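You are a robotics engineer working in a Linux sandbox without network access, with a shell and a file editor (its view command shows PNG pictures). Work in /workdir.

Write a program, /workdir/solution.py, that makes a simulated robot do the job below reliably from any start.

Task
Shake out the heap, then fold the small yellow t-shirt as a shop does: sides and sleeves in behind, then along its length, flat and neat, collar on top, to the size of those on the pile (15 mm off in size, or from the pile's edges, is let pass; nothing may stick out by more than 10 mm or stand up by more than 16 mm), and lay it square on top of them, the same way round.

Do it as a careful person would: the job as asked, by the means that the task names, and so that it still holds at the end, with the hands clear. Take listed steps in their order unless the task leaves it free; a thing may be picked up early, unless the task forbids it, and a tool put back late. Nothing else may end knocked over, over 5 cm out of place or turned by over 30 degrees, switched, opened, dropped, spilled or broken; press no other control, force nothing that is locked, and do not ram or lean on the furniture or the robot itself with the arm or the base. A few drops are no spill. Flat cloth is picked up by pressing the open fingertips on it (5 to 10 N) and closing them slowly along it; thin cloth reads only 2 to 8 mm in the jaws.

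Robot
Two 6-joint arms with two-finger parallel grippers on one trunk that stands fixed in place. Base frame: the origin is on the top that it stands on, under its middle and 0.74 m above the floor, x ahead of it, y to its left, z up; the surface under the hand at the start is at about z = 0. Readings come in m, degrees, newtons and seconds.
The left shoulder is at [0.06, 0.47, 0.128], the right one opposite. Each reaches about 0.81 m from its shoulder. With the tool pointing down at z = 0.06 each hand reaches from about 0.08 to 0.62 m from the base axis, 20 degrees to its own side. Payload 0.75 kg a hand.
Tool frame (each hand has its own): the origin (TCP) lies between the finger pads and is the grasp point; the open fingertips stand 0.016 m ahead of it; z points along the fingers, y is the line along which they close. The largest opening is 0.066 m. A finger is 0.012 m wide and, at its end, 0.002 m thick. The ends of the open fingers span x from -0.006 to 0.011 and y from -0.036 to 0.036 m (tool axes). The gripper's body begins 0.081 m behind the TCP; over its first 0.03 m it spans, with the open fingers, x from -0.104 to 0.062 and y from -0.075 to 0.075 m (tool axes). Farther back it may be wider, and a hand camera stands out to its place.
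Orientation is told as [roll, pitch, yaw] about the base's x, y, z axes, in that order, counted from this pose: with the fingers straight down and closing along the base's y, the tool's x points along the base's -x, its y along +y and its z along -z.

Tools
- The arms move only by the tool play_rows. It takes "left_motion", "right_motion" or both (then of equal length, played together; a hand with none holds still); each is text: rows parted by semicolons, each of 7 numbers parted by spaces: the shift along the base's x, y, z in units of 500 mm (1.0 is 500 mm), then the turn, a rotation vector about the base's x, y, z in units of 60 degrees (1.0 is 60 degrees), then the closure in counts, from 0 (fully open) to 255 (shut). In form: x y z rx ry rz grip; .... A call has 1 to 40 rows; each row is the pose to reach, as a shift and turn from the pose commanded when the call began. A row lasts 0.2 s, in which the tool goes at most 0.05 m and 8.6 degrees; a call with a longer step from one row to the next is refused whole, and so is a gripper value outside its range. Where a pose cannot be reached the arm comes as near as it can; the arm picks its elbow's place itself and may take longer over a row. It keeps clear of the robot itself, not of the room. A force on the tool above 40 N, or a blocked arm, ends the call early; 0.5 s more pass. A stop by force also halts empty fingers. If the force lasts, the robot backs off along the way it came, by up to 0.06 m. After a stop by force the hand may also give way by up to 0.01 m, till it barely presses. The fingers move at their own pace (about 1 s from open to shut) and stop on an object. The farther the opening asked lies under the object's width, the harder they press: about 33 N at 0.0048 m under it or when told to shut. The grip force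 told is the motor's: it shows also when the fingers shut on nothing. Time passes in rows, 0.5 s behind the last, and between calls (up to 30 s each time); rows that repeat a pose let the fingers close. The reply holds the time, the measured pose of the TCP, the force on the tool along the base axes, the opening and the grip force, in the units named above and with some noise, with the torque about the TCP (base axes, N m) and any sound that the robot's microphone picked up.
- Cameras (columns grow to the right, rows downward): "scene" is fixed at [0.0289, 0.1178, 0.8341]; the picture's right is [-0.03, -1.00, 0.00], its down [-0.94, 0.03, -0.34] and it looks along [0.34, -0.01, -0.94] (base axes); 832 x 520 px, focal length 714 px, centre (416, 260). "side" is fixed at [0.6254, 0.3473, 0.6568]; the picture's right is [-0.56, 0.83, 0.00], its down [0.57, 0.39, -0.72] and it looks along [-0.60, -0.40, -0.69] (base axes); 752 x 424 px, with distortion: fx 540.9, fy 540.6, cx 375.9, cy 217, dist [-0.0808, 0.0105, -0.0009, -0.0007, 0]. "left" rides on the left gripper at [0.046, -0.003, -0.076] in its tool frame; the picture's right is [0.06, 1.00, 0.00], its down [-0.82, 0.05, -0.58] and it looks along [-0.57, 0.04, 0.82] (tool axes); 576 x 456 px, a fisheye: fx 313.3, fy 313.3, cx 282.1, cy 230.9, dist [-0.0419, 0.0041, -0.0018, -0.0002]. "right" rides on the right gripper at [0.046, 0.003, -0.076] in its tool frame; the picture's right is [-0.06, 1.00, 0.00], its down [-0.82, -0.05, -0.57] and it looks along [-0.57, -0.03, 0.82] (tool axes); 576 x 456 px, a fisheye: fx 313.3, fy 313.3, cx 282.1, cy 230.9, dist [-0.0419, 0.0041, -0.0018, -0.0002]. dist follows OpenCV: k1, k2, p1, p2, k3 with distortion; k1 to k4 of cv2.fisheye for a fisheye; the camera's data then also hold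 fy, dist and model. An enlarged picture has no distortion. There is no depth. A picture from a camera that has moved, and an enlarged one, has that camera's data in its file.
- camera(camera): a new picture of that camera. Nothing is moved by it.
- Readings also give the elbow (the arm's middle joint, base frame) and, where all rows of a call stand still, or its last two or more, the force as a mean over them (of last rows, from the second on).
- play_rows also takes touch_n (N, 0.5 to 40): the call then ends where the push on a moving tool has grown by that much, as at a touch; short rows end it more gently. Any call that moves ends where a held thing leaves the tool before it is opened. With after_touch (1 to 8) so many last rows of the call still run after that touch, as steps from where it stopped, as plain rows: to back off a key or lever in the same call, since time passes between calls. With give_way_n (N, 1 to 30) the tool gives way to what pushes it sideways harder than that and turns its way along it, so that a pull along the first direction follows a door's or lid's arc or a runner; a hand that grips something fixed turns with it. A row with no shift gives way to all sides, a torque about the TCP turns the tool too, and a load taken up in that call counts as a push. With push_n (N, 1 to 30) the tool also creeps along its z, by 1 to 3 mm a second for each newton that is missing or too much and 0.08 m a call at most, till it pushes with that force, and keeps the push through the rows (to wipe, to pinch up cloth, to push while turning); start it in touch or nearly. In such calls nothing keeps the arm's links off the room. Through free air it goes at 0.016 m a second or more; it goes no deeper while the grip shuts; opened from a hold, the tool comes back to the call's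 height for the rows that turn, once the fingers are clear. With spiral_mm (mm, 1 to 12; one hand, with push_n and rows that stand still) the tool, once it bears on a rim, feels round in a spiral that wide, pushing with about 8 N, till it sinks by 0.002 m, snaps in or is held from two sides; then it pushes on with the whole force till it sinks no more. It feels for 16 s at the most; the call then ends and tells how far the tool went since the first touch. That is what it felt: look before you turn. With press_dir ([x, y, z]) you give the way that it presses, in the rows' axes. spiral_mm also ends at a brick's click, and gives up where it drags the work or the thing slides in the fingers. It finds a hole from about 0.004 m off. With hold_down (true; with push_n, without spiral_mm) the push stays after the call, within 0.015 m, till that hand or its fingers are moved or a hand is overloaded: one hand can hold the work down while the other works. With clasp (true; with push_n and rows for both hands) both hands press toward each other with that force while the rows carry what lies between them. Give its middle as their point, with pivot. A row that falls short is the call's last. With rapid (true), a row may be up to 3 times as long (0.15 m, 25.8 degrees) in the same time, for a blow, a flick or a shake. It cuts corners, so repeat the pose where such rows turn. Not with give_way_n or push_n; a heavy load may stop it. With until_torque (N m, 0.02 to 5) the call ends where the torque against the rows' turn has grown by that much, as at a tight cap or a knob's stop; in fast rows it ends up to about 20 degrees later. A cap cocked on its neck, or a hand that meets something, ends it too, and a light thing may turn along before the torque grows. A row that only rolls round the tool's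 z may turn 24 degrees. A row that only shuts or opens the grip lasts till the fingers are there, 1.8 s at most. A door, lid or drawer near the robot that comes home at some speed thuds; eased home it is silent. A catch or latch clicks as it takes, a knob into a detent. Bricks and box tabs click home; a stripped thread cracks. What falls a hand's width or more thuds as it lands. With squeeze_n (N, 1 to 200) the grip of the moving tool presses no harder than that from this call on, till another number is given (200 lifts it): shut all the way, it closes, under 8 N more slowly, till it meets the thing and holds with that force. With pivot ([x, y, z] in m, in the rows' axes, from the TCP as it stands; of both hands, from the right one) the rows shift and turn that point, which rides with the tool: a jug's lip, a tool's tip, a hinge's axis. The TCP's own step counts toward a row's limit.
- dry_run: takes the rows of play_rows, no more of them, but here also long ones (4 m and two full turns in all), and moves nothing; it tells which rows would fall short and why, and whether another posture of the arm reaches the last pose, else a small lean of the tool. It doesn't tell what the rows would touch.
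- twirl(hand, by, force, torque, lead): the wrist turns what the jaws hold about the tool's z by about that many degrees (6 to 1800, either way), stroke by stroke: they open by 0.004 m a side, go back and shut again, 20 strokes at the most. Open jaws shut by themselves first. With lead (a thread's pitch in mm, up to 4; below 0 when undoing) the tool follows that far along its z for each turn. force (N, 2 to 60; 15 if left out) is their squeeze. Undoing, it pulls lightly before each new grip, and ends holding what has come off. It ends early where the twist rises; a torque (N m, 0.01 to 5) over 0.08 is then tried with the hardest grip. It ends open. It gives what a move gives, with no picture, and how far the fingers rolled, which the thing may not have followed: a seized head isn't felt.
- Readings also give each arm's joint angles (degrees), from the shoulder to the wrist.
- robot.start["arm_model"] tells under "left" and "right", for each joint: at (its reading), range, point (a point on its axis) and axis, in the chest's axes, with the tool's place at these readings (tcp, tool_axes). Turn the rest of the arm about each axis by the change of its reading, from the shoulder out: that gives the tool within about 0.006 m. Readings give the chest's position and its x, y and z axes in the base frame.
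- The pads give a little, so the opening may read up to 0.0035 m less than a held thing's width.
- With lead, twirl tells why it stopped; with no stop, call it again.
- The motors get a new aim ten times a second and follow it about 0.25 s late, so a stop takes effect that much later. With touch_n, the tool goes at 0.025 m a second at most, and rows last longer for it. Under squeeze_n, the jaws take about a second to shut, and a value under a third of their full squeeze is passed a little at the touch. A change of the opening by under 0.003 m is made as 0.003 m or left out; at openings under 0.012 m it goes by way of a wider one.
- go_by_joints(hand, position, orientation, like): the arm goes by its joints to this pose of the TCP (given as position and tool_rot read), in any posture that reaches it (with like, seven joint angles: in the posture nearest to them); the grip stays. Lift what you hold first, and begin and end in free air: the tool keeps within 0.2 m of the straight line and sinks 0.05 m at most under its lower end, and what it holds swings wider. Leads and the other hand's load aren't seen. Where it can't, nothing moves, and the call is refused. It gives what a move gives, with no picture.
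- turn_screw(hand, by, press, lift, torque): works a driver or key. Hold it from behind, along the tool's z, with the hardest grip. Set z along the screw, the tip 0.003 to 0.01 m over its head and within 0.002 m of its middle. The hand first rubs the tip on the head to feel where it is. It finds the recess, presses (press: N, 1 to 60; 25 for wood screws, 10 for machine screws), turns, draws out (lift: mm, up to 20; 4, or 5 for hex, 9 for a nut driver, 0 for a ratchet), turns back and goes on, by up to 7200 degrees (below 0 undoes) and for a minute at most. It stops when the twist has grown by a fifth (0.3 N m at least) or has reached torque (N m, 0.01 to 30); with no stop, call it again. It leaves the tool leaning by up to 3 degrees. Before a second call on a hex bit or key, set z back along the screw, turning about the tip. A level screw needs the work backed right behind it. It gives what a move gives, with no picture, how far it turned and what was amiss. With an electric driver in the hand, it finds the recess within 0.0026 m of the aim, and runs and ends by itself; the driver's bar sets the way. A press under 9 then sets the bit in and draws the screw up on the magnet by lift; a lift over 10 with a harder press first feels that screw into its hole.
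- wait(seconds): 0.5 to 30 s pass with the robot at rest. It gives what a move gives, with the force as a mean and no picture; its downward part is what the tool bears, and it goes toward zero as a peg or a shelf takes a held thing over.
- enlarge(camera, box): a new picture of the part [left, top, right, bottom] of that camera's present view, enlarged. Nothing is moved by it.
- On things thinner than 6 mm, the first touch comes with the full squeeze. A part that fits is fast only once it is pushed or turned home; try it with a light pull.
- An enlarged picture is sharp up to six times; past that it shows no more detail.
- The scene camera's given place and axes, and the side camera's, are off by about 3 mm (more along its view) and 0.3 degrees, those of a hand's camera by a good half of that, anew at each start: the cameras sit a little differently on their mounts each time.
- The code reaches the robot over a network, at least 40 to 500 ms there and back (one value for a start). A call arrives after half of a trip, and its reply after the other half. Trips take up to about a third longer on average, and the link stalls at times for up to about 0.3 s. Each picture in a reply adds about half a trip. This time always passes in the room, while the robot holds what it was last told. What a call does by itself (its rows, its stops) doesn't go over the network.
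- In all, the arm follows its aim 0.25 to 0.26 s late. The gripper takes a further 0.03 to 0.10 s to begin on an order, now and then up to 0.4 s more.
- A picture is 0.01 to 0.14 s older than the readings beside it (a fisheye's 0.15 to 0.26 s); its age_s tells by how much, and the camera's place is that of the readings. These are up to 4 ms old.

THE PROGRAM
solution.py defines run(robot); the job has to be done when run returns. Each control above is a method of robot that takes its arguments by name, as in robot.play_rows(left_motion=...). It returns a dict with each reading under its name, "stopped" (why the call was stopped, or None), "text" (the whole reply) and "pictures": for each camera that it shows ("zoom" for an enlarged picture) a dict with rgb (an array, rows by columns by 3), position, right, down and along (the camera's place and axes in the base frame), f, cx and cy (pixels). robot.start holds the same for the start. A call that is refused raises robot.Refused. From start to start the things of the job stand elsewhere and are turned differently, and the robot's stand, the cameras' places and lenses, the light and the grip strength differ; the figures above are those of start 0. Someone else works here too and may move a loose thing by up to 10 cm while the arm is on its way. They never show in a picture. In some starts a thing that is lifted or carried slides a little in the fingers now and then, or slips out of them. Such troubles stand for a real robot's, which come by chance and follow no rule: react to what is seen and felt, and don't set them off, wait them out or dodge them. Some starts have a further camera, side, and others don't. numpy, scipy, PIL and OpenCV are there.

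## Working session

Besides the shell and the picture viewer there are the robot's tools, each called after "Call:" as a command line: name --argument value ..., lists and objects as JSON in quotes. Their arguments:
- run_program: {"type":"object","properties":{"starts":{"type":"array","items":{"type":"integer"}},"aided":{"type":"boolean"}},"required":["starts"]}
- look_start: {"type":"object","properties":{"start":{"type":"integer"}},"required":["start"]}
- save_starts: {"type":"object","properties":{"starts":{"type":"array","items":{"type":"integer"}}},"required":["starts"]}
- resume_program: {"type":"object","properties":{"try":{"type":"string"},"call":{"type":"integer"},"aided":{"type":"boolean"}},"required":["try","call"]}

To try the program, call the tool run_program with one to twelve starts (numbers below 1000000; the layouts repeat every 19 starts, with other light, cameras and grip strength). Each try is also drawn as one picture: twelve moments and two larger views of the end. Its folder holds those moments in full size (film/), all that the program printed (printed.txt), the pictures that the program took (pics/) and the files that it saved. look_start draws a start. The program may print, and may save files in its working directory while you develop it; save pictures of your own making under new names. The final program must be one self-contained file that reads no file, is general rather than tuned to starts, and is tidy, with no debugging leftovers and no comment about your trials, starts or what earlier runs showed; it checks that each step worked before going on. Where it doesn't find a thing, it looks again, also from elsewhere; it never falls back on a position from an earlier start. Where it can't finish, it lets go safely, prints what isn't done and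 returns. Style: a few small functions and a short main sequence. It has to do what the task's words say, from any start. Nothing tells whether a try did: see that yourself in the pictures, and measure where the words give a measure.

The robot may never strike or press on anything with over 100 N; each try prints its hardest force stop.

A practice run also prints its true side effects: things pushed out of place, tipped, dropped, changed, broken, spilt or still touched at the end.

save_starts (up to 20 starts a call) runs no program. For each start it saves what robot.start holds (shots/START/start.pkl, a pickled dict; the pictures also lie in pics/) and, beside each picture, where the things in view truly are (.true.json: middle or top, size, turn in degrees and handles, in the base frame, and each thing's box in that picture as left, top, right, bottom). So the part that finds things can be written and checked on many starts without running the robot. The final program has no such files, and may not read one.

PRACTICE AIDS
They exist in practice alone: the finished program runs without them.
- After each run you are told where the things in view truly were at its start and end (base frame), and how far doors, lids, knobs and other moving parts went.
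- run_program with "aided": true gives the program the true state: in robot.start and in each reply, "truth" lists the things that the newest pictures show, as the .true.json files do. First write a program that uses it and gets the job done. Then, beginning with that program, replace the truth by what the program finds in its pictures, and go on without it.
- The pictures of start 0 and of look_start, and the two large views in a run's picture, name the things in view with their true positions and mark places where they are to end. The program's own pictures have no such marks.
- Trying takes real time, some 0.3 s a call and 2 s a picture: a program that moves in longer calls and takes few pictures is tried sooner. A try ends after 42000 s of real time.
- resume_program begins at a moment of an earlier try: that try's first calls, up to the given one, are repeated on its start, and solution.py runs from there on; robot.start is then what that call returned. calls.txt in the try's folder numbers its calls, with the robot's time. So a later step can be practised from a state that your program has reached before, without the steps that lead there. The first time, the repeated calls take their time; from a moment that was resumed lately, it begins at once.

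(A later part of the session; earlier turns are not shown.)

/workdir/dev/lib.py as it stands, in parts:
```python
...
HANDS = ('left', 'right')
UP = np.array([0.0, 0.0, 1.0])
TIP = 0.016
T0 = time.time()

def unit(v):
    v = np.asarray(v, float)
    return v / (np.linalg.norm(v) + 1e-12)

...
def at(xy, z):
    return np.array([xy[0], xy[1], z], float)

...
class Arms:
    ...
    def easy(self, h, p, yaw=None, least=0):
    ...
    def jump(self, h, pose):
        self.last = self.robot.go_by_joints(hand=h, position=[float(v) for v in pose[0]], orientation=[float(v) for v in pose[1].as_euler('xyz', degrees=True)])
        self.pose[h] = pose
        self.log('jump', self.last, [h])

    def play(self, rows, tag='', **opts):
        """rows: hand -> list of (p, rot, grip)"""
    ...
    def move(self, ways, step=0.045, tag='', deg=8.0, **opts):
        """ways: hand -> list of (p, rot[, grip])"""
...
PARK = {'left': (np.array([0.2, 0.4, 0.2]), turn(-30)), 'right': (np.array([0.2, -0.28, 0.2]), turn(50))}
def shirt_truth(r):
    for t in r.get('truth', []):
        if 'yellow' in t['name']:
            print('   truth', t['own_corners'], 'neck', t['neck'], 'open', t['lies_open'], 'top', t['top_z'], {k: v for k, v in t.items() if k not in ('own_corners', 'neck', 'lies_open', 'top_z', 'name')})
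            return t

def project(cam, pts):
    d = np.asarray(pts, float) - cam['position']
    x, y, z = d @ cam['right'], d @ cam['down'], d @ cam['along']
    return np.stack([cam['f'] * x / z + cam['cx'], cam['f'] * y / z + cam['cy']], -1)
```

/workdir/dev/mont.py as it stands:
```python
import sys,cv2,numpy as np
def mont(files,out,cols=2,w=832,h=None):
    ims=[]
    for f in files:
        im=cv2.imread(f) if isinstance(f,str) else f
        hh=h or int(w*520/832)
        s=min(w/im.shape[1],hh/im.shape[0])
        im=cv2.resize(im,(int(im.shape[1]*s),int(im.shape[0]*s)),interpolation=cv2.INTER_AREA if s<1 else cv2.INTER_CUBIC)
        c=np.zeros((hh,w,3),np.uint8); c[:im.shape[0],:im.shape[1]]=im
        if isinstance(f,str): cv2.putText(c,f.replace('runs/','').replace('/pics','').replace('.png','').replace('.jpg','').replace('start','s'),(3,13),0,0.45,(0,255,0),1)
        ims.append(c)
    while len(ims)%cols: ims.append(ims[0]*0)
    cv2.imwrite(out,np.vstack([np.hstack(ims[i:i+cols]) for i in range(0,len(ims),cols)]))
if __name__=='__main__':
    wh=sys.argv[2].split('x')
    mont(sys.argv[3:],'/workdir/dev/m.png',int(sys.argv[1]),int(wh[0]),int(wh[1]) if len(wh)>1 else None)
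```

Call:
run_program --starts '[6,8,3,1]' --aided true

```text
start 6: the program ran to its end; ended at 29 s after 13 calls; force stops 0; side effects: none; picture: runs/005_start6/film.png
truly, at the start (base frame, m): small yellow t-shirt middle [0.329, 0.113, 0.023], its own corners (two of the hem, then the upper outer ends) [[0.326, 0.204, 0.002], [0.255, 0.145, 0.014], [0.233, 0.075, 0.01], [0.435, 0.129, 0.001]], the middle of its top edge [0.277, 0.014, 0.013], 24% lying open; lens fluid bottle middle [0.345, -0.217, 0.037], turned -90.0 degrees; white dropper nozzle middle [0.275, -0.217, 0.014], turned 90.0 degrees; folded green t-shirt middle [0.3, 0.453, 0.03], turned -102.0 degrees; blue dropper cap middle [0.21, -0.217, 0.01], turned 90.0 degrees; folded orange t-shirt middle [0.305, 0.457, 0.01], turned -105.0 degrees; green tray middle [0.515, -0.31, 0.011], turned -90.0 degrees; red cloth middle [0.301, -0.399, 0.017], its own corners [[0.217, -0.335, 0.01], [0.269, -0.381, 0.001], [0.283, -0.527, 0.001], [0.404, -0.385, 0.001]], 29% lying open
truly, at the end (base frame, m): small yellow t-shirt middle [0.298, 0.16, 0.015], its own corners (two of the hem, then the upper outer ends) [[0.242, 0.297, 0.002], [0.206, 0.13, 0.002], [0.446, 0.007, 0.006], [0.293, 0.175, 0.001]], the middle of its top edge [0.32, 0.056, 0.002], 39% lying open; blue dropper cap middle [0.21, -0.217, 0.01], turned 90.0 degrees; folded green t-shirt middle [0.3, 0.453, 0.03], turned -102.0 degrees; white dropper nozzle middle [0.275, -0.217, 0.014], turned 90.0 degrees; folded orange t-shirt middle [0.305, 0.457, 0.01], turned -105.0 degrees; lens fluid bottle middle [0.345, -0.217, 0.037], turned -90.0 degrees; red cloth middle [0.301, -0.399, 0.017], its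 own corners [[0.217, -0.335, 0.01], [0.269, -0.381, 0.001], [0.283, -0.527, 0.001], [0.404, -0.385, 0.001]], 29% lying open; green tray middle [0.515, -0.31, 0.011], turned -90.0 degrees
[1.8s real 1] jump
     left cmd [0.2 0.4 0.2] err mm [ 0.3  0.5 -0.7] F [3.9, -2.2, 2.7] w 0.0661 0.0
[4.2s real 3] jump
     right cmd [ 0.2  -0.28  0.2 ] err mm [ 0.   0.8 -3.3] F [2.6, 5.1, 2.6] w 0.0661 0.1
   truth [[0.326, 0.204, 0.002], [0.255, 0.145, 0.014], [0.233, 0.075, 0.01], [0.435, 0.129, 0.001]] neck [0.277, 0.014, 0.013] open 0.24 top 0.059 {'centre': [0.329, 0.113, 0.023], 'corners': [[0.222, 0.076, 0.022], [0.303, 0.011, 0.003], [0.448, 0.132, 0.005], [0.271, 0.222, 0.014]]}
[7.4s real 12] down (10 rows)
     left cmd [0.3264 0.192  0.021 ] err mm [0.3 0.7 3.3] F [1.3, 0.8, 10.2] w 0.05 0.1
[9.9s real 60] pinch (5 rows)
     left cmd [0.3264 0.192  0.021 ] err mm [-2.1 -1.5  2.3] F [-1.8, 0.1, 9.2] w 0.0042 32.5
every row is in reach
[14.5s real 116] lift (18 rows)
     left cmd [0.4  0.02 0.56] err mm [  1.5  -3.7 -11.7] F [-5.9, 7.8, -9.3] w 0.0038 33.1
     right cmd [ 0.22 -0.22  0.25] err mm [ 0.3 -0.9 -3.6] F [2.3, 3.6, 2.8] w 0.0661 0.1
   truth [[0.415, 0.013, 0.466], [0.343, -0.032, 0.425], [0.447, -0.053, 0.287], [0.421, 0.009, 0.431]] neck [0.377, -0.074, 0.383] open 0.12 top 0.591 {'centre': [0.419, -0.029, 0.471], 'corners': [[0.326, -0.023, 0.487], [0.404, -0.116, 0.458], [0.49, -0.043, 0.314], [0.452, 0.021, 0.458]]}
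   truth [[0.415, 0.013, 0.466], [0.343, -0.033, 0.425], [0.448, -0.045, 0.287], [0.422, 0.011, 0.431]] neck [0.378, -0.073, 0.382] open 0.12 top 0.591 {'centre': [0.419, -0.028, 0.471], 'corners': [[0.327, -0.024, 0.487], [0.403, -0.113, 0.456], [0.493, -0.035, 0.306], [0.453, 0.022, 0.459]]}
[23.0s real 170] lay (33 rows)
     left cmd [0.2 0.4 0.2] err mm [-2.3  0.7 -5.3] F [0.6, 0.5, -3.6] w 0.0504 0.1
     right cmd [ 0.2  -0.28  0.2 ] err mm [-2.6 -3.1 -5.2] F [-2.7, -2.8, -3.3] w 0.0661 0.1
   truth [[0.242, 0.297, 0.002], [0.206, 0.13, 0.002], [0.446, 0.007, 0.006], [0.293, 0.175, 0.001]] neck [0.32, 0.056, 0.002] open 0.39 top 0.056 {'centre': [0.298, 0.16, 0.015], 'corners': [[0.162, 0.26, 0.002], [0.44, -0.004, 0.005], [0.465, 0.046, 0.012], [0.2, 0.302, 0.006]]}
[25.9s real 172] wait
[28.6s real 173] wait

start 8: the program ran to its end; ended at 32 s after 13 calls; force stops 0; side effects: none; picture: runs/005_start8/film.png
truly, at the start (base frame, m): small yellow t-shirt middle [0.33, 0.115, 0.025], its own corners (two of the hem, then the upper outer ends) [[0.347, 0.089, 0.001], [0.426, 0.074, 0.002], [0.382, 0.052, 0.005], [0.283, 0.154, 0.008]], the middle of its top edge [0.352, 0.009, 0.002], 25% lying open; lens fluid bottle middle [0.345, -0.217, 0.037], turned -90.0 degrees; white dropper nozzle middle [0.275, -0.217, 0.014], turned 90.0 degrees; blue dropper cap middle [0.21, -0.217, 0.01], turned 90.0 degrees; folded green t-shirt middle [0.417, 0.479, 0.03], turned -89.0 degrees; folded orange t-shirt middle [0.423, 0.485, 0.01], turned -92.0 degrees
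truly, at the end (base frame, m): small yellow t-shirt middle [0.283, 0.151, 0.012], its own corners (two of the hem, then the upper outer ends) [[0.405, 0.179, 0.023], [0.201, 0.306, 0.023], [0.189, 0.269, 0.025], [0.378, 0.009, 0.001]], the middle of its top edge [0.318, 0.115, 0.013], 46% lying open; blue dropper cap middle [0.21, -0.217, 0.01], turned 90.0 degrees; white dropper nozzle middle [0.275, -0.217, 0.014], turned 90.0 degrees; lens fluid bottle middle [0.345, -0.217, 0.037], turned -90.0 degrees; red cloth middle [0.301, -0.399, 0.017], its own corners [[0.217, -0.335, 0.01], [0.269, -0.381, 0.001], [0.283, -0.527, 0.001], [0.403, -0.385, 0.001]], 29% lying open; folded green t-shirt middle [0.417, 0.479, 0.03], turned -89.0 degrees; folded orange t-shirt middle [0.423, 0.485, 0.01], turned -92.0 degrees; green tray middle [0.515, -0.31, 0.011], turned -90.0 degrees
[1.8s real 1] jump
     left cmd [0.2 0.4 0.2] err mm [-0.7 -0.8 -1.5] F [3.4, -2.2, 2.7] w 0.0659 0.0
[4.8s real 3] jump
     right cmd [ 0.2  -0.28  0.2 ] err mm [ 0.3  0.6 -3.5] F [3.5, 4.1, 3.1] w 0.0659 0.0
   truth [[0.347, 0.089, 0.001], [0.426, 0.074, 0.002], [0.382, 0.052, 0.005], [0.283, 0.154, 0.008]] neck [0.352, 0.009, 0.002] open 0.25 top 0.077 {'centre': [0.33, 0.115, 0.025], 'corners': [[0.22, 0.181, 0.013], [0.32, 0.007, 0.022], [0.434, 0.081, 0.005], [0.412, 0.18, 0.007]]}
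[8.7s real 10] down (13 rows)
     left cmd [0.415  0.0787 0.021 ] err mm [-0.7 -1.4  1.5] F [3.6, -3.4, 13.4] w 0.05 0.1
[11.9s real 54] pinch (5 rows)
     left cmd [0.415  0.0787 0.021 ] err mm [-3.3 -3.7  0.4] F [-0.8, -0.1, 8.5] w 0.0038 32.7
every row is in reach
[16.7s real 104] lift (18 rows)
     left cmd [0.4  0.02 0.56] err mm [  2.9  -5.4 -14.3] F [-6.3, 7.6, -9.0] w 0.0038 33.3
     right cmd [ 0.22 -0.22  0.25] err mm [ 0.6  0.1 -5.2] F [1.8, 3.7, 3.1] w 0.0659 0.1
   truth [[0.447, -0.081, 0.287], [0.414, -0.004, 0.548], [0.415, -0.028, 0.529], [0.383, 0.015, 0.096]] neck [0.428, -0.061, 0.299] open 0.12 top 0.548 {'centre': [0.409, -0.005, 0.341], 'corners': [[0.349, -0.009, 0.261], [0.453, -0.084, 0.294], [0.464, 0.031, 0.248], [0.41, 0.071, 0.156]]}
   truth [[0.444, -0.08, 0.287], [0.414, -0.004, 0.548], [0.414, -0.028, 0.529], [0.387, 0.024, 0.096]] neck [0.427, -0.059, 0.298] open 0.12 top 0.548 {'centre': [0.41, -0.002, 0.341], 'corners': [[0.349, 0.012, 0.259], [0.451, -0.083, 0.294], [0.471, -0.018, 0.27], [0.418, 0.076, 0.157]]}
[25.7s real 153] lay (33 rows)
     left cmd [0.2 0.4 0.2] err mm [-2.9 -1.2 -8.6] F [0.3, 0.1, -4.2] w 0.051 0.0
     right cmd [ 0.2  -0.28  0.2 ] err mm [-2.2 -2.7 -4.5] F [-3.0, -4.0, -3.5] w 0.0659 0.1
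   truth [[0.405, 0.179, 0.023], [0.201, 0.306, 0.023], [0.189, 0.269, 0.025], [0.378, 0.009, 0.001]] neck [0.318, 0.115, 0.013] open 0.46 top 0.046 {'centre': [0.283, 0.151, 0.012], 'corners': [[0.159, 0.249, 0.01], [0.373, -0.038, 0.007], [0.425, 0.212, 0.004], [0.192, 0.31, 0.018]]}
[29.1s real 155] wait
[31.9s real 157] wait

start 3: the program ran to its end; ended at 28 s after 13 calls; force stops 0; side effects: none; picture: runs/005_start3/film.png
truly, at the start (base frame, m): small yellow t-shirt middle [0.335, 0.115, 0.023], its own corners (two of the hem, then the upper outer ends) [[0.392, 0.186, 0.002], [0.3, 0.188, 0.015], [0.238, 0.148, 0.01], [0.426, 0.058, 0.001]], the middle of its top edge [0.231, 0.073, 0.013], 24% lying open; folded green t-shirt middle [0.324, 0.409, 0.03], turned -105.0 degrees; folded orange t-shirt middle [0.328, 0.412, 0.01], turned -108.0 degrees; lens fluid bottle middle [0.345, -0.217, 0.037], turned -90.0 degrees; white dropper nozzle middle [0.275, -0.217, 0.014], turned 90.0 degrees; blue dropper cap middle [0.21, -0.217, 0.01], turned 90.0 degrees; green tray middle [0.515, -0.31, 0.011], turned -90.0 degrees
truly, at the end (base frame, m): small yellow t-shirt middle [0.319, 0.141, 0.015], its own corners (two of the hem, then the upper outer ends) [[0.278, 0.301, 0.002], [0.277, 0.191, 0.001], [0.384, -0.024, 0.012], [0.374, 0.14, 0.001]], the middle of its top edge [0.432, 0.061, 0.002], 36% lying open; blue dropper cap middle [0.21, -0.217, 0.01], turned 90.0 degrees; folded green t-shirt middle [0.324, 0.409, 0.03], turned -105.0 degrees; white dropper nozzle middle [0.275, -0.217, 0.014], turned 90.0 degrees; folded orange t-shirt middle [0.328, 0.412, 0.01], turned -108.0 degrees; lens fluid bottle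 middle [0.345, -0.217, 0.037], turned -90.0 degrees; red cloth middle [0.301, -0.399, 0.017], its own corners [[0.217, -0.335, 0.01], [0.269, -0.381, 0.001], [0.283, -0.527, 0.001], [0.404, -0.385, 0.001]], 29% lying open; green tray middle [0.515, -0.31, 0.011], turned -90.0 degrees
[1.4s real 1] jump
     left cmd [0.2 0.4 0.2] err mm [ 1.4 -0.2 -1.2] F [4.5, -1.4, 2.3] w 0.066 0.2
[4.1s real 3] jump
     right cmd [ 0.2  -0.28  0.2 ] err mm [ 0.1  0.3 -3.3] F [2.7, 4.0, 2.1] w 0.066 0.0
   truth [[0.392, 0.186, 0.002], [0.3, 0.188, 0.015], [0.238, 0.148, 0.01], [0.426, 0.058, 0.001]] neck [0.231, 0.073, 0.013] open 0.24 top 0.059 {'centre': [0.335, 0.115, 0.023], 'corners': [[0.23, 0.157, 0.022], [0.249, 0.054, 0.003], [0.438, 0.052, 0.005], [0.363, 0.236, 0.014]]}
[7.0s real 12] down (11 rows)
     left cmd [0.3845 0.1766 0.021 ] err mm [0.4 2.2 1.3] F [0.5, -0.7, 7.6] w 0.0499 0.1
[10.2s real 72] pinch (5 rows)
     left cmd [0.3845 0.1766 0.021 ] err mm [-2.9 -1.2  0.8] F [-4.5, 3.2, 8.3] w 0.0035 25.3
every row is in reach
[14.6s real 117] lift (18 rows)
     left cmd [0.4  0.02 0.56] err mm [  3.4  -0.3 -10.6] F [-3.3, 4.4, -5.9] w 0.0033 24.5
     right cmd [ 0.22 -0.22  0.25] err mm [-0.3  0.2 -4.4] F [1.5, 3.6, 3.1] w 0.066 0.1
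   truth [[0.41, 0.041, 0.452], [0.412, 0.026, 0.384], [0.395, -0.06, 0.237], [0.451, 0.061, 0.29]] neck [0.479, -0.032, 0.27] open 0.12 top 0.564 {'centre': [0.43, -0.009, 0.394], 'corners': [[0.378, -0.064, 0.245], [0.458, -0.064, 0.267], [0.501, 0.009, 0.292], [0.447, 0.073, 0.295]]}
   truth [[0.409, 0.041, 0.452], [0.409, 0.028, 0.385], [0.393, -0.058, 0.237], [0.446, 0.063, 0.291]] neck [0.477, -0.028, 0.269] open 0.11 top 0.564 {'centre': [0.429, -0.008, 0.394], 'corners': [[0.377, -0.062, 0.245], [0.456, -0.061, 0.266], [0.498, 0.013, 0.291], [0.441, 0.075, 0.296]]}
[22.5s real 164] lay (33 rows)
     left cmd [0.2 0.4 0.2] err mm [-2.8  0.2 -4.1] F [0.4, -0.8, -3.1] w 0.0504 0.1
     right cmd [ 0.2  -0.28  0.2 ] err mm [-2.  -2.2 -4.6] F [-2.5, -2.8, -3.9] w 0.066 0.0
   truth [[0.278, 0.301, 0.002], [0.277, 0.191, 0.001], [0.384, -0.024, 0.012], [0.374, 0.14, 0.001]] neck [0.432, 0.061, 0.002] open 0.36 top 0.043 {'centre': [0.319, 0.141, 0.015], 'corners': [[0.186, 0.271, 0.02], [0.369, -0.03, 0.013], [0.443, 0.059, 0.009], [0.234, 0.317, 0.002]]}
[25.1s real 166] wait
[27.7s real 167] wait

start 1: the program ran to its end; ended at 33 s after 13 calls; force stops 0; side effects: none; picture: runs/005_start1/film.png
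truly, at the start (base frame, m): small yellow t-shirt middle [0.339, 0.095, 0.025], its own corners (two of the hem, then the upper outer ends) [[0.325, 0.123, 0.001], [0.249, 0.149, 0.002], [0.296, 0.164, 0.005], [0.379, 0.049, 0.008]], the middle of its top edge [0.332, 0.203, 0.002], 25% lying open; lens fluid bottle middle [0.345, -0.217, 0.037], turned -90.0 degrees; white dropper nozzle middle [0.275, -0.217, 0.014], turned 90.0 degrees; blue dropper cap middle [0.21, -0.217, 0.01], turned 90.0 degrees; folded green t-shirt middle [0.355, 0.475, 0.03], turned -114.0 degrees; folded orange t-shirt middle [0.358, 0.477, 0.01], turned -116.0 degrees; green tray middle [0.515, -0.31, 0.011], turned -90.0 degrees; red cloth middle [0.301, -0.399, 0.017], its own corners [[0.217, -0.335, 0.01], [0.269, -0.381, 0.001], [0.283, -0.527, 0.001], [0.403, -0.385, 0.001]], 29% lying open
truly, at the end (base frame, m): small yellow t-shirt middle [0.331, 0.137, 0.015], its own corners (two of the hem, then the upper outer ends) [[0.29, 0.144, 0.002], [0.201, 0.273, 0.003], [0.22, 0.274, 0.004], [0.419, 0.052, 0.001]], the middle of its top edge [0.348, 0.136, 0.009], 38% lying open; blue dropper cap middle [0.21, -0.217, 0.01], turned 90.0 degrees; white dropper nozzle middle [0.275, -0.217, 0.014], turned 90.0 degrees; lens fluid bottle middle [0.345, -0.217, 0.037], turned -90.0 degrees; folded green t-shirt middle [0.355, 0.475, 0.03], turned -114.0 degrees; red cloth middle [0.301, -0.399, 0.017], its own corners [[0.217, -0.335, 0.01], [0.269, -0.381, 0.001], [0.283, -0.527, 0.001], [0.403, -0.385, 0.001]], 29% lying open; folded orange t-shirt middle [0.358, 0.477, 0.01], turned -116.0 degrees; green tray middle [0.515, -0.31, 0.011], turned -90.0 degrees
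[1.8s real 1] jump
     left cmd [0.2 0.4 0.2] err mm [ 0.4  0.1 -1.4] F [2.2, -2.0, 3.1] w 0.066 0.1
[4.2s real 3] jump
     right cmd [ 0.2  -0.28  0.2 ] err mm [ 0.3  0.7 -3.5] F [3.3, 5.1, 2.6] w 0.066 0.0
   truth [[0.325, 0.123, 0.001], [0.249, 0.149, 0.002], [0.296, 0.164, 0.005], [0.379, 0.049, 0.008]] neck [0.332, 0.203, 0.002] open 0.25 top 0.077 {'centre': [0.339, 0.095, 0.025], 'corners': [[0.24, 0.142, 0.005], [0.248, 0.041, 0.007], [0.438, 0.014, 0.013], [0.363, 0.2, 0.022]]}
[7.2s real 8] down (10 rows)
     left cmd [0.2593 0.1428 0.021 ] err mm [-0.3  0.7 -0.3] F [0.4, -0.7, 2.5] w 0.0499 0.1
[13.7s real 91] pinch (5 rows)
     left cmd [0.2593 0.1428 0.021 ] err mm [ 5.1  1.4 -2.6] F [3.0, -0.9, 9.1] w 0.0035 8.3
every row is in reach
[18.3s real 121] lift (18 rows)
     left cmd [0.4  0.02 0.56] err mm [  3.   -4.5 -17.8] F [-3.4, 5.9, -7.3] w 0.003 6.8
     right cmd [ 0.22 -0.22  0.25] err mm [ 0.6 -0.7 -5.3] F [2.2, 3.2, 2.1] w 0.066 0.0
   truth [[0.369, 0.076, 0.291], [0.416, 0.004, 0.528], [0.424, 0.0, 0.533], [0.46, -0.009, 0.117]] neck [0.403, 0.016, 0.324] open 0.12 top 0.547 {'centre': [0.427, -0.009, 0.358], 'corners': [[0.355, -0.008, 0.268], [0.441, -0.069, 0.357], [0.491, -0.019, 0.367], [0.364, 0.079, 0.299]]}
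   truth [[0.372, 0.076, 0.292], [0.416, 0.004, 0.528], [0.424, 0.001, 0.533], [0.452, 0.0, 0.116]] neck [0.401, 0.02, 0.324] open 0.13 top 0.547 {'centre': [0.425, -0.006, 0.358], 'corners': [[0.354, -0.016, 0.265], [0.44, -0.065, 0.356], [0.489, -0.015, 0.366], [0.368, 0.079, 0.3]]}
[27.0s real 161] lay (33 rows)
     left cmd [0.2 0.4 0.2] err mm [-2.7  0.  -8.4] F [0.8, 0.2, -3.8] w 0.0508 0.0
     right cmd [ 0.2  -0.28  0.2 ] err mm [-1.7 -2.4 -4.5] F [-2.6, -2.7, -2.3] w 0.066 0.2
   truth [[0.29, 0.144, 0.002], [0.201, 0.273, 0.003], [0.22, 0.274, 0.004], [0.419, 0.052, 0.001]] neck [0.348, 0.136, 0.009] open 0.38 top 0.053 {'centre': [0.331, 0.137, 0.015], 'corners': [[0.198, 0.265, 0.009], [0.427, -0.018, 0.009], [0.47, 0.064, 0.02], [0.213, 0.284, 0.003]]}
[30.1s real 163] wait
[32.8s real 164] wait
```

```bash
cd /workdir; ls runs
```

```text
002_start6
003_start6
005_start1
005_start3
005_start6
005_start8
```

```bash
cd /workdir; ls runs/005_start8/pics; python3 dev/mont.py 4 500x380 runs/005_start{6,8,3,1}/pics/01*_right.png  $(for s in 6 8 3 1; do ls runs/005_start$s/pics/*_scene.png | tail -2 | head -1; done) $(for s in 6 8 3 1; do ls runs/005_start$s/pics/*_scene.png | tail -1; done)
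```

```text
000_left.json
000_left.png
000_right.json
000_right.png
000_scene.json
000_scene.png
000_side.json
000_side.png
003_scene.json
003_scene.png
009_right.json
009_right.png
011_scene.json
011_scene.png
014_scene.json
014_scene.png[ WARN:0@0.008] global loadsave.cpp:275 findDecoder imread_('runs/005_start6/pics/01*_right.png'): can't open/read file: check file path/integrity
Traceback (most recent call last):
  File "/workdir/dev/mont.py", line 16, in <module>
    mont(sys.argv[3:],'/workdir/dev/m.png',int(sys.argv[1]),int(wh[0]),int(wh[1]) if len(wh)>1 else None)
    ~~~~^^^^^^^^^^^^^^^^^^^^^^^^^^^^^^^^^^^^^^^^^^^^^^^^^^^^^^^^^^^^^^^^^^^^^^^^^^^^^^^^^^^^^^^^^^^^^^^^^
  File "/workdir/dev/mont.py", line 7, in mont
    s=min(w/im.shape[1],hh/im.shape[0])
            ^^^^^^^^
AttributeError: 'NoneType' object has no attribute 'shape'
```

View /workdir/dev/m.png

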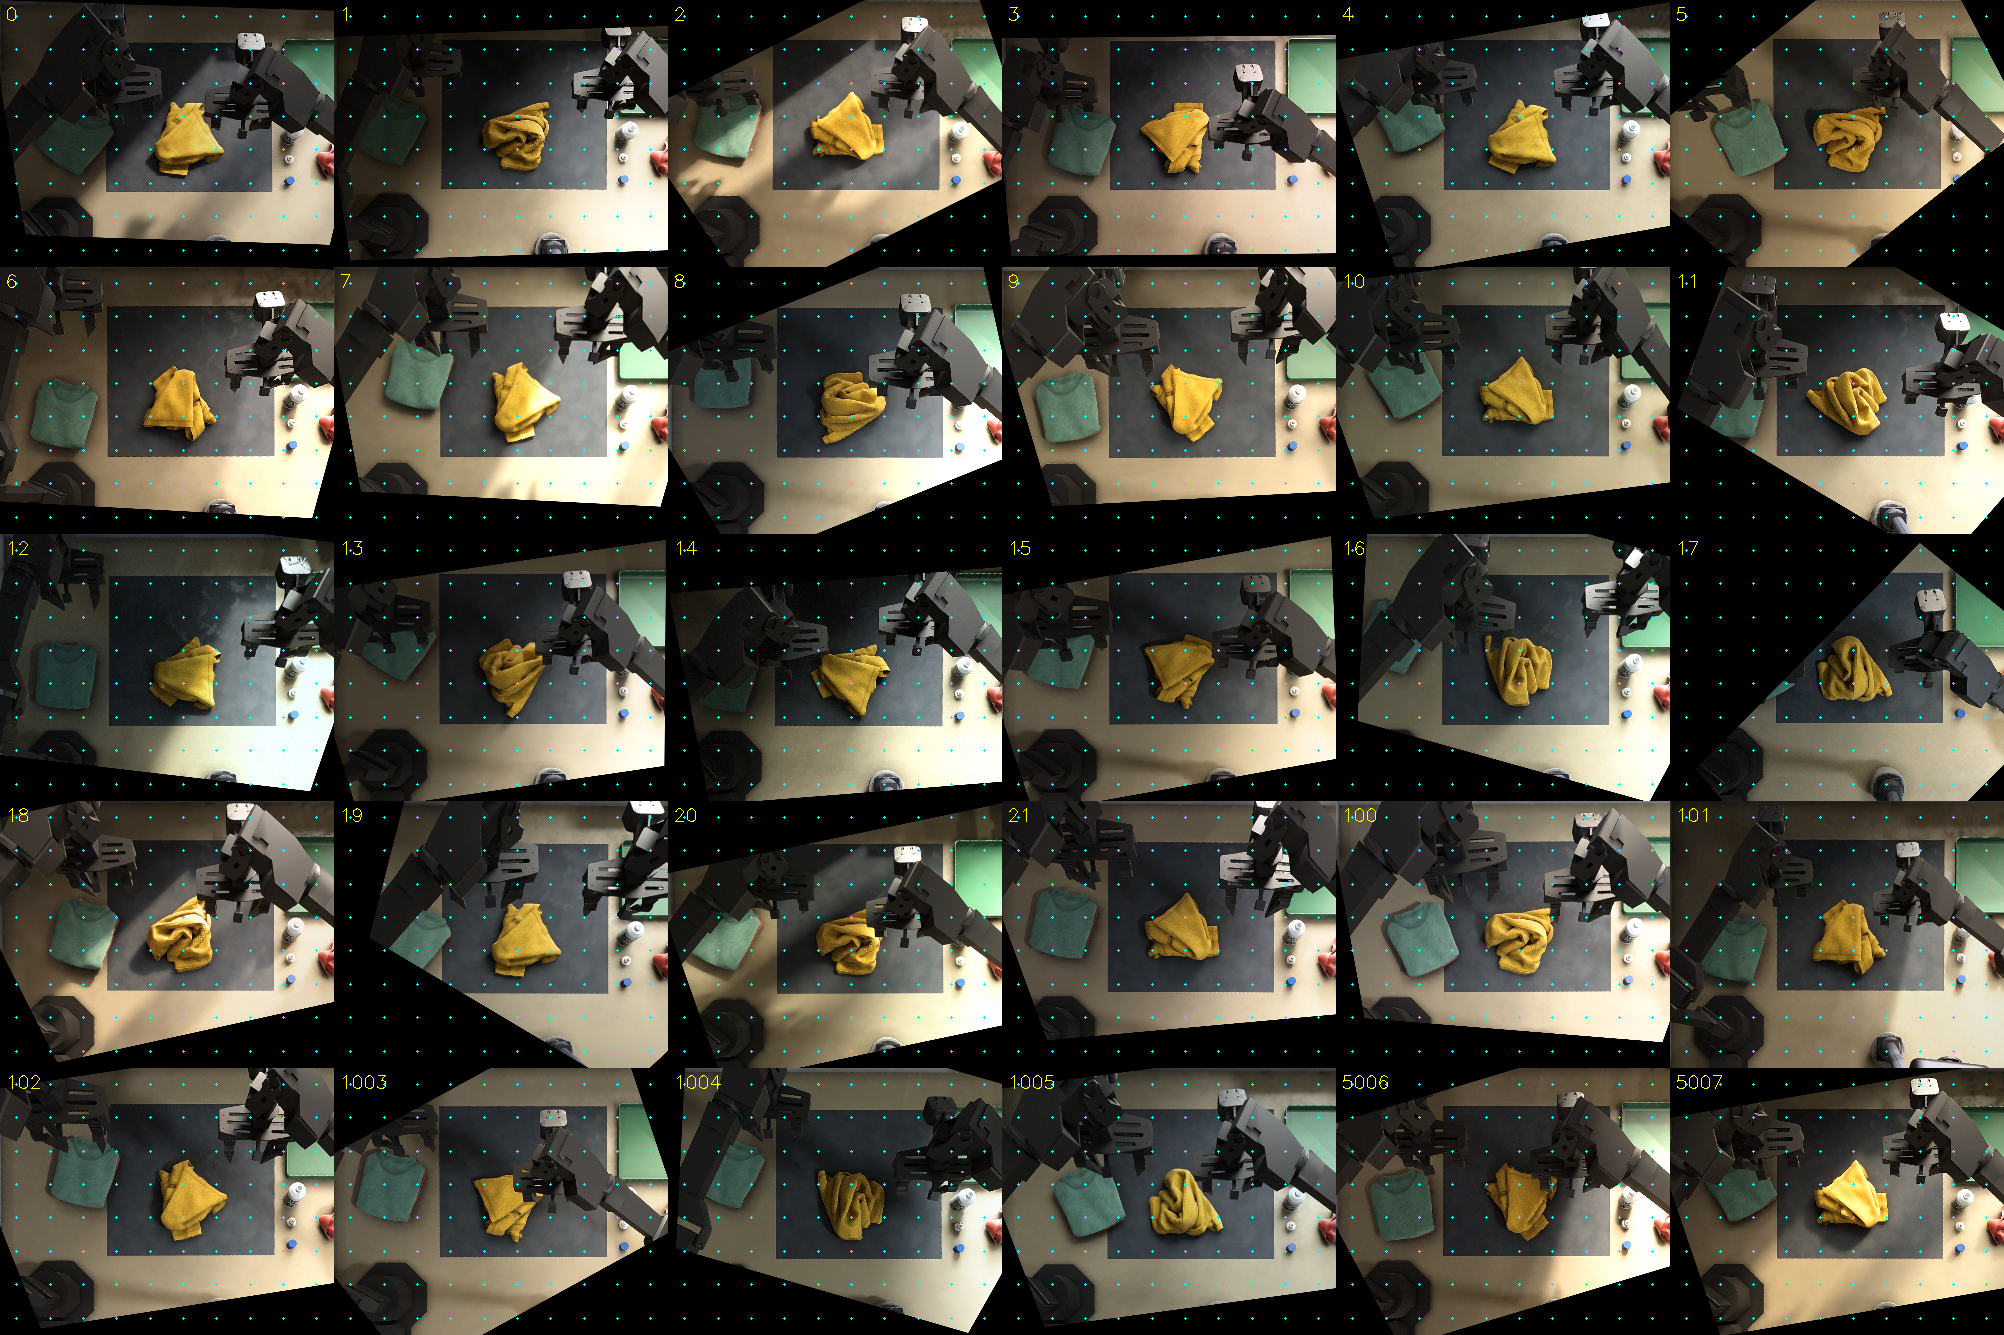

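```bash
cd /workdir; rm dev/m.png; python3 dev/mont.py 4 480x330 runs/005_start{6,8,3,1}/pics/009_right.png runs/005_start{6,8,3,1}/pics/011_scene.png runs/005_start{6,8,3,1}/pics/014_scene.png
```

```text
[ WARN:0@0.040] global loadsave.cpp:275 findDecoder imread_('runs/005_start6/pics/011_scene.png'): can't open/read file: check file path/integrity
Traceback (most recent call last):
  File "/workdir/dev/mont.py", line 16, in <module>
    mont(sys.argv[3:],'/workdir/dev/m.png',int(sys.argv[1]),int(wh[0]),int(wh[1]) if len(wh)>1 else None)
    ~~~~^^^^^^^^^^^^^^^^^^^^^^^^^^^^^^^^^^^^^^^^^^^^^^^^^^^^^^^^^^^^^^^^^^^^^^^^^^^^^^^^^^^^^^^^^^^^^^^^^
  File "/workdir/dev/mont.py", line 7, in mont
    s=min(w/im.shape[1],hh/im.shape[0])
            ^^^^^^^^
AttributeError: 'NoneType' object has no attribute 'shape'
```

View /workdir/dev/m.png

```text
The path /workdir/dev/m.png does not exist. Please provide a valid path.
```

```bash
cd /workdir; python3 dev/mont.py 4 480x330 $(for s in 6 8 3 1; do ls runs/005_start$s/pics/*_right.png | tail -1; done)  $(for s in 6 8 3 1; do ls runs/005_start$s/pics/*_scene.png | tail -2 | head -1; done) $(for s in 6 8 3 1; do ls runs/005_start$s/pics/*_scene.png | tail -1; done)
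```

```text
(no output)
```

View /workdir/dev/m.png

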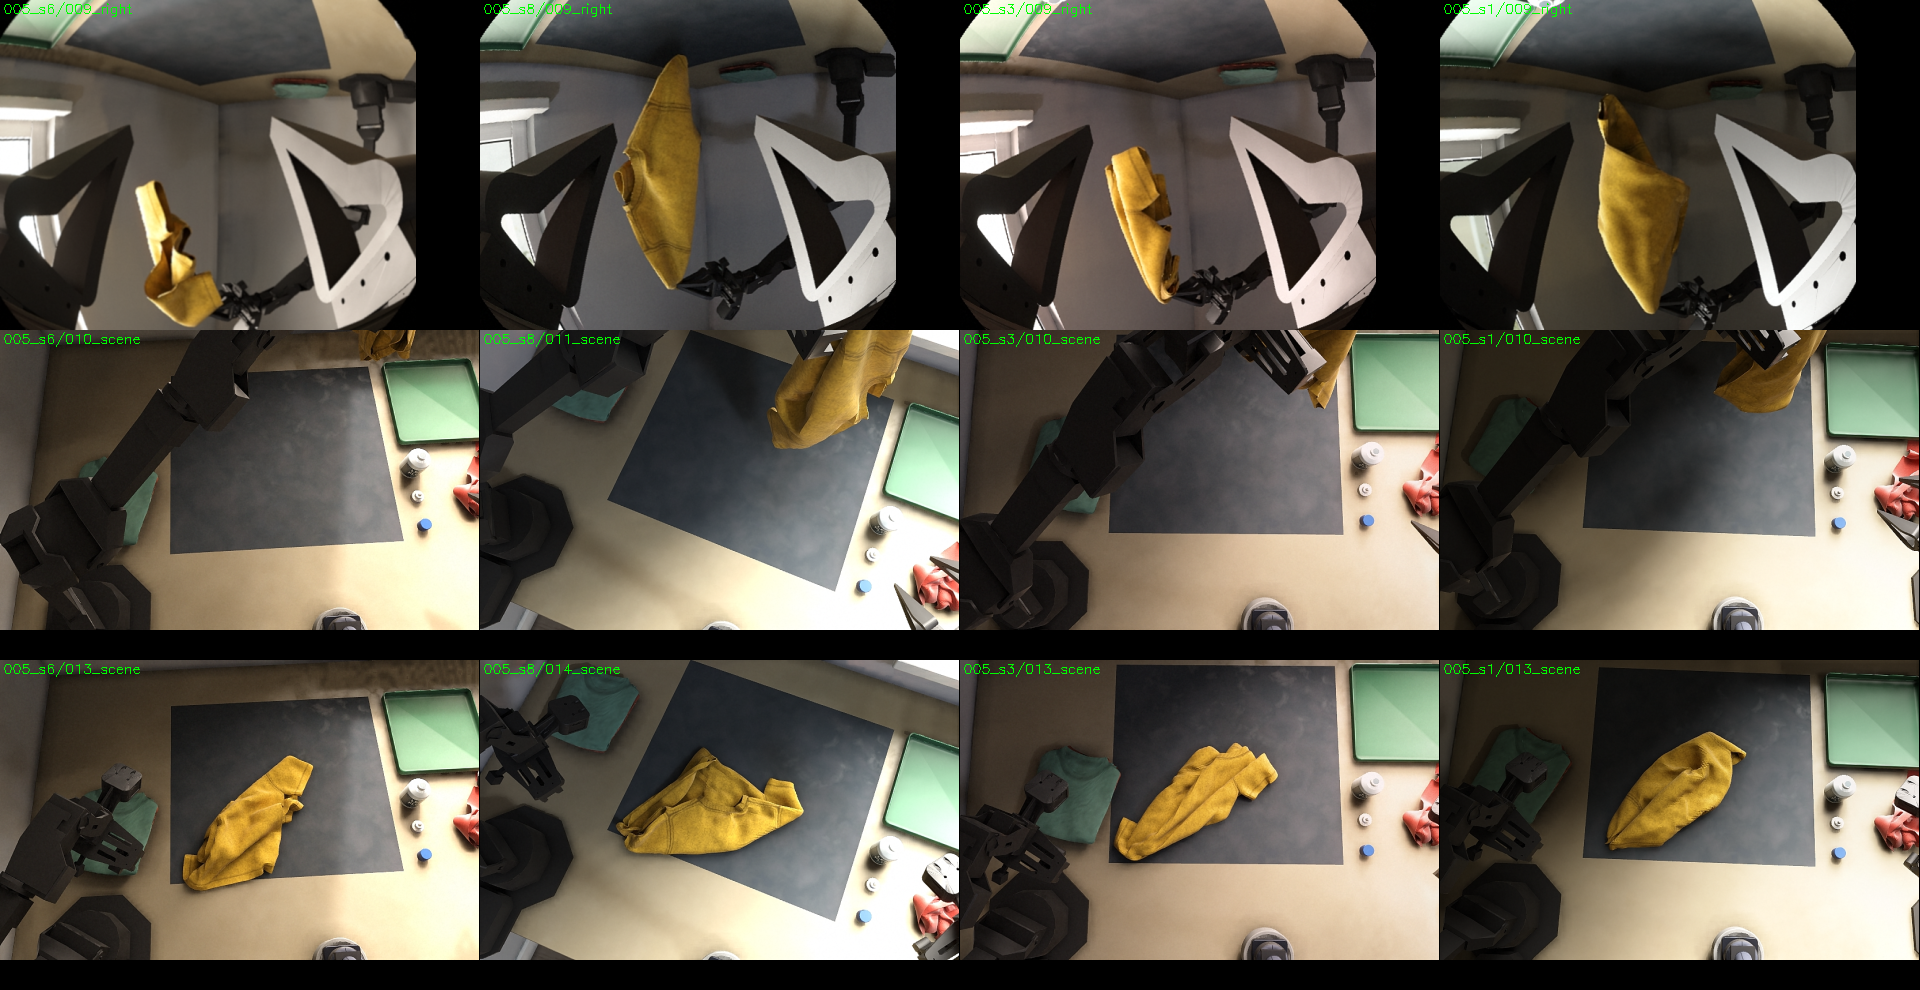

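```bash
cd /workdir; python3 - <<'EOF'
s=open('dev/lib.py').read()
s=s.replace("T0 = time.time()\n","T0 = time.time()\nimport builtins\ndef print(*a):\n    with open('log.txt', 'a') as f: builtins.print(*a, file=f)\n")
s+='''

RES, X1, Y1, ROWS, COLS = 0.001, 0.70, 0.62, 660, 860

def cell(xy):
    xy = np.asarray(xy, float)
    return np.stack([(Y1 - xy[..., 1]) / RES, (X1 - xy[..., 0]) / RES], -1)

def place(uv):
    uv = np.asarray(uv, float)
    return np.stack([X1 - uv[..., 1] * RES, Y1 - uv[..., 0] * RES], -1)

GRID = place(np.dstack(np.meshgrid(np.arange(COLS), np.arange(ROWS))))

def plan_view(cam, z=0.0):
    uv = project(cam, np.dstack([GRID, np.full((ROWS, COLS), z)])).astype('f4')
    return cv2.remap(cam['rgb'], uv, None, cv2.INTER_LINEAR)

def yellow(rgb):
    r, g, b = cv2.GaussianBlur(rgb, (0, 0), 1).astype('f4').transpose(2, 0, 1)
    m = ((np.minimum(r, g) - b) > 0.36 * np.maximum(r, g) + 4) & (g > 0.55 * r) & (g < 1.1 * r)
    m = cv2.morphologyEx(m.astype('u1'), cv2.MORPH_OPEN, np.ones((3, 3)))
    m = cv2.morphologyEx(m, cv2.MORPH_CLOSE, np.ones((5, 5)))
    c = max(cv2.findContours(m, cv2.RETR_EXTERNAL, cv2.CHAIN_APPROX_NONE)[0], key=cv2.contourArea)
    return place(c[:, 0])

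NLOOK = [0]
def look(robot, z=0.004):
    r = robot.camera(camera='scene')
    t = shirt_truth(r)
    top = plan_view(r['pictures']['scene'], z)
    c = yellow(top)
    im = top[:, :, ::-1].copy()
    if t:
        for p, col in zip(t['own_corners'] + [t['neck']], [(0, 0, 255), (255, 0, 255), (255, 0, 0), (255, 255, 0), (0, 255, 0)]):
            cv2.circle(im, tuple(int(v) for v in cell(p[:2])), 7, col, 2)
    cv2.imwrite(f'top{NLOOK[0]:02d}.jpg', im[20:620, 230:])
    NLOOK[0] += 1
    return c, t
'''
open('dev/lib.py','w').write(s)
EOF
cat > dev/e2.py <<'EOF'

def pinch(A, spots, force=6, g=70):
    low = {h: A.easy(h, at(xy, 0.03)) for h, xy in spots.items()}
    low = {h: (at(spots[h], 0.003) - TIP * r.apply(-UP), r) for h, (p, r) in low.items()}
    A.move({h: [(*A.easy(h, p + 0.1 * UP), g), (p, r, g)] for h, (p, r) in low.items()}, step=[0.048, 0.025], tag='down')
    A.play({h: [(p, r, g)] * 2 + [(p, r, 255)] for h, (p, r) in low.items()}, tag='pinch', push_n=force)

def run(robot):
    A = Arms(robot)
    for h in HANDS:
        A.jump(h, PARK[h])
    e = lambda *p: A.easy('left', p)
    er = lambda *p: A.easy('right', p)
    c, t = look(robot)
    ref = c.mean(0)
    for k in range(3):
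        tip = c[np.argmax(np.linalg.norm(c - ref, axis=1))]
        near = c[np.linalg.norm(c - tip, axis=1) < 0.04].mean(0)
        pinch(A, {'left': tip + 0.015 * unit(near - tip)})
        A.move({'left': [e(*c.mean(0), 0.28), e(0.27, 0.0, 0.55), e(0.2, -0.11, 0.53), e(0.2, -0.11, 0.5)]}, tag='lift')
        ref = np.array([0.58, 0.21])
        A.move({'left': [e(0.32, -0.01, 0.38), e(0.45, 0.1, 0.21), e(*ref, 0.04), (*e(*ref, 0.04), 60), e(*ref, 0.13), PARK['left']]}, step=0.04, tag='lay')
        c, t = look(robot)
    for k in range(2):
        a, b = sorted((np.array(p[:2]) for p in t['own_corners'][:2]), key=lambda p: np.linalg.norm(p - [0.06, -0.47]))
        cen = np.array(t['centre'][:2])
        if np.linalg.norm(a - b) < 0.15: return
        pinch(A, {'right': a + 0.015 * unit(cen - a), 'left': b + 0.015 * unit(cen - b)})
        w = 0.12
        def both(x, z, y=0.05): return {'left': A.easy('left', (x, y + w, z), least=15), 'right': A.easy('right', (x, y - w, z), least=15)}
        def go(pts, **kw): A.move({h: [both(*p)[h] for p in pts] for h in HANDS}, **kw)
        A.move({h: [A.easy(h, A.pose[h][0] + 0.08 * UP)] for h in HANDS})
        go([(0.3, 0.3), (0.2, 0.48), (0.2, 0.48)], tag='up')
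        go([(0.25, 0.4), (0.2, 0.48), (0.25, 0.4), (0.2, 0.48), (0.17, 0.44), (0.17, 0.44)], step=0.14, deg=24, rapid=True, tag='shake')
        go([(0.3, 0.28), (0.52, 0.05), (0.54, 0.03)], tag='lay', step=0.04)
        A.move({h: [(*A.pose[h], 60), A.easy(h, A.pose[h][0] + 0.1 * UP), PARK[h]] for h in HANDS}, tag='off')
        c, t = look(robot)
        robot.enlarge(camera='scene', box=[230, 70, 700, 420])
EOF
cat dev/lib.py dev/e2.py > solution.py
```

```text
(no output)
```

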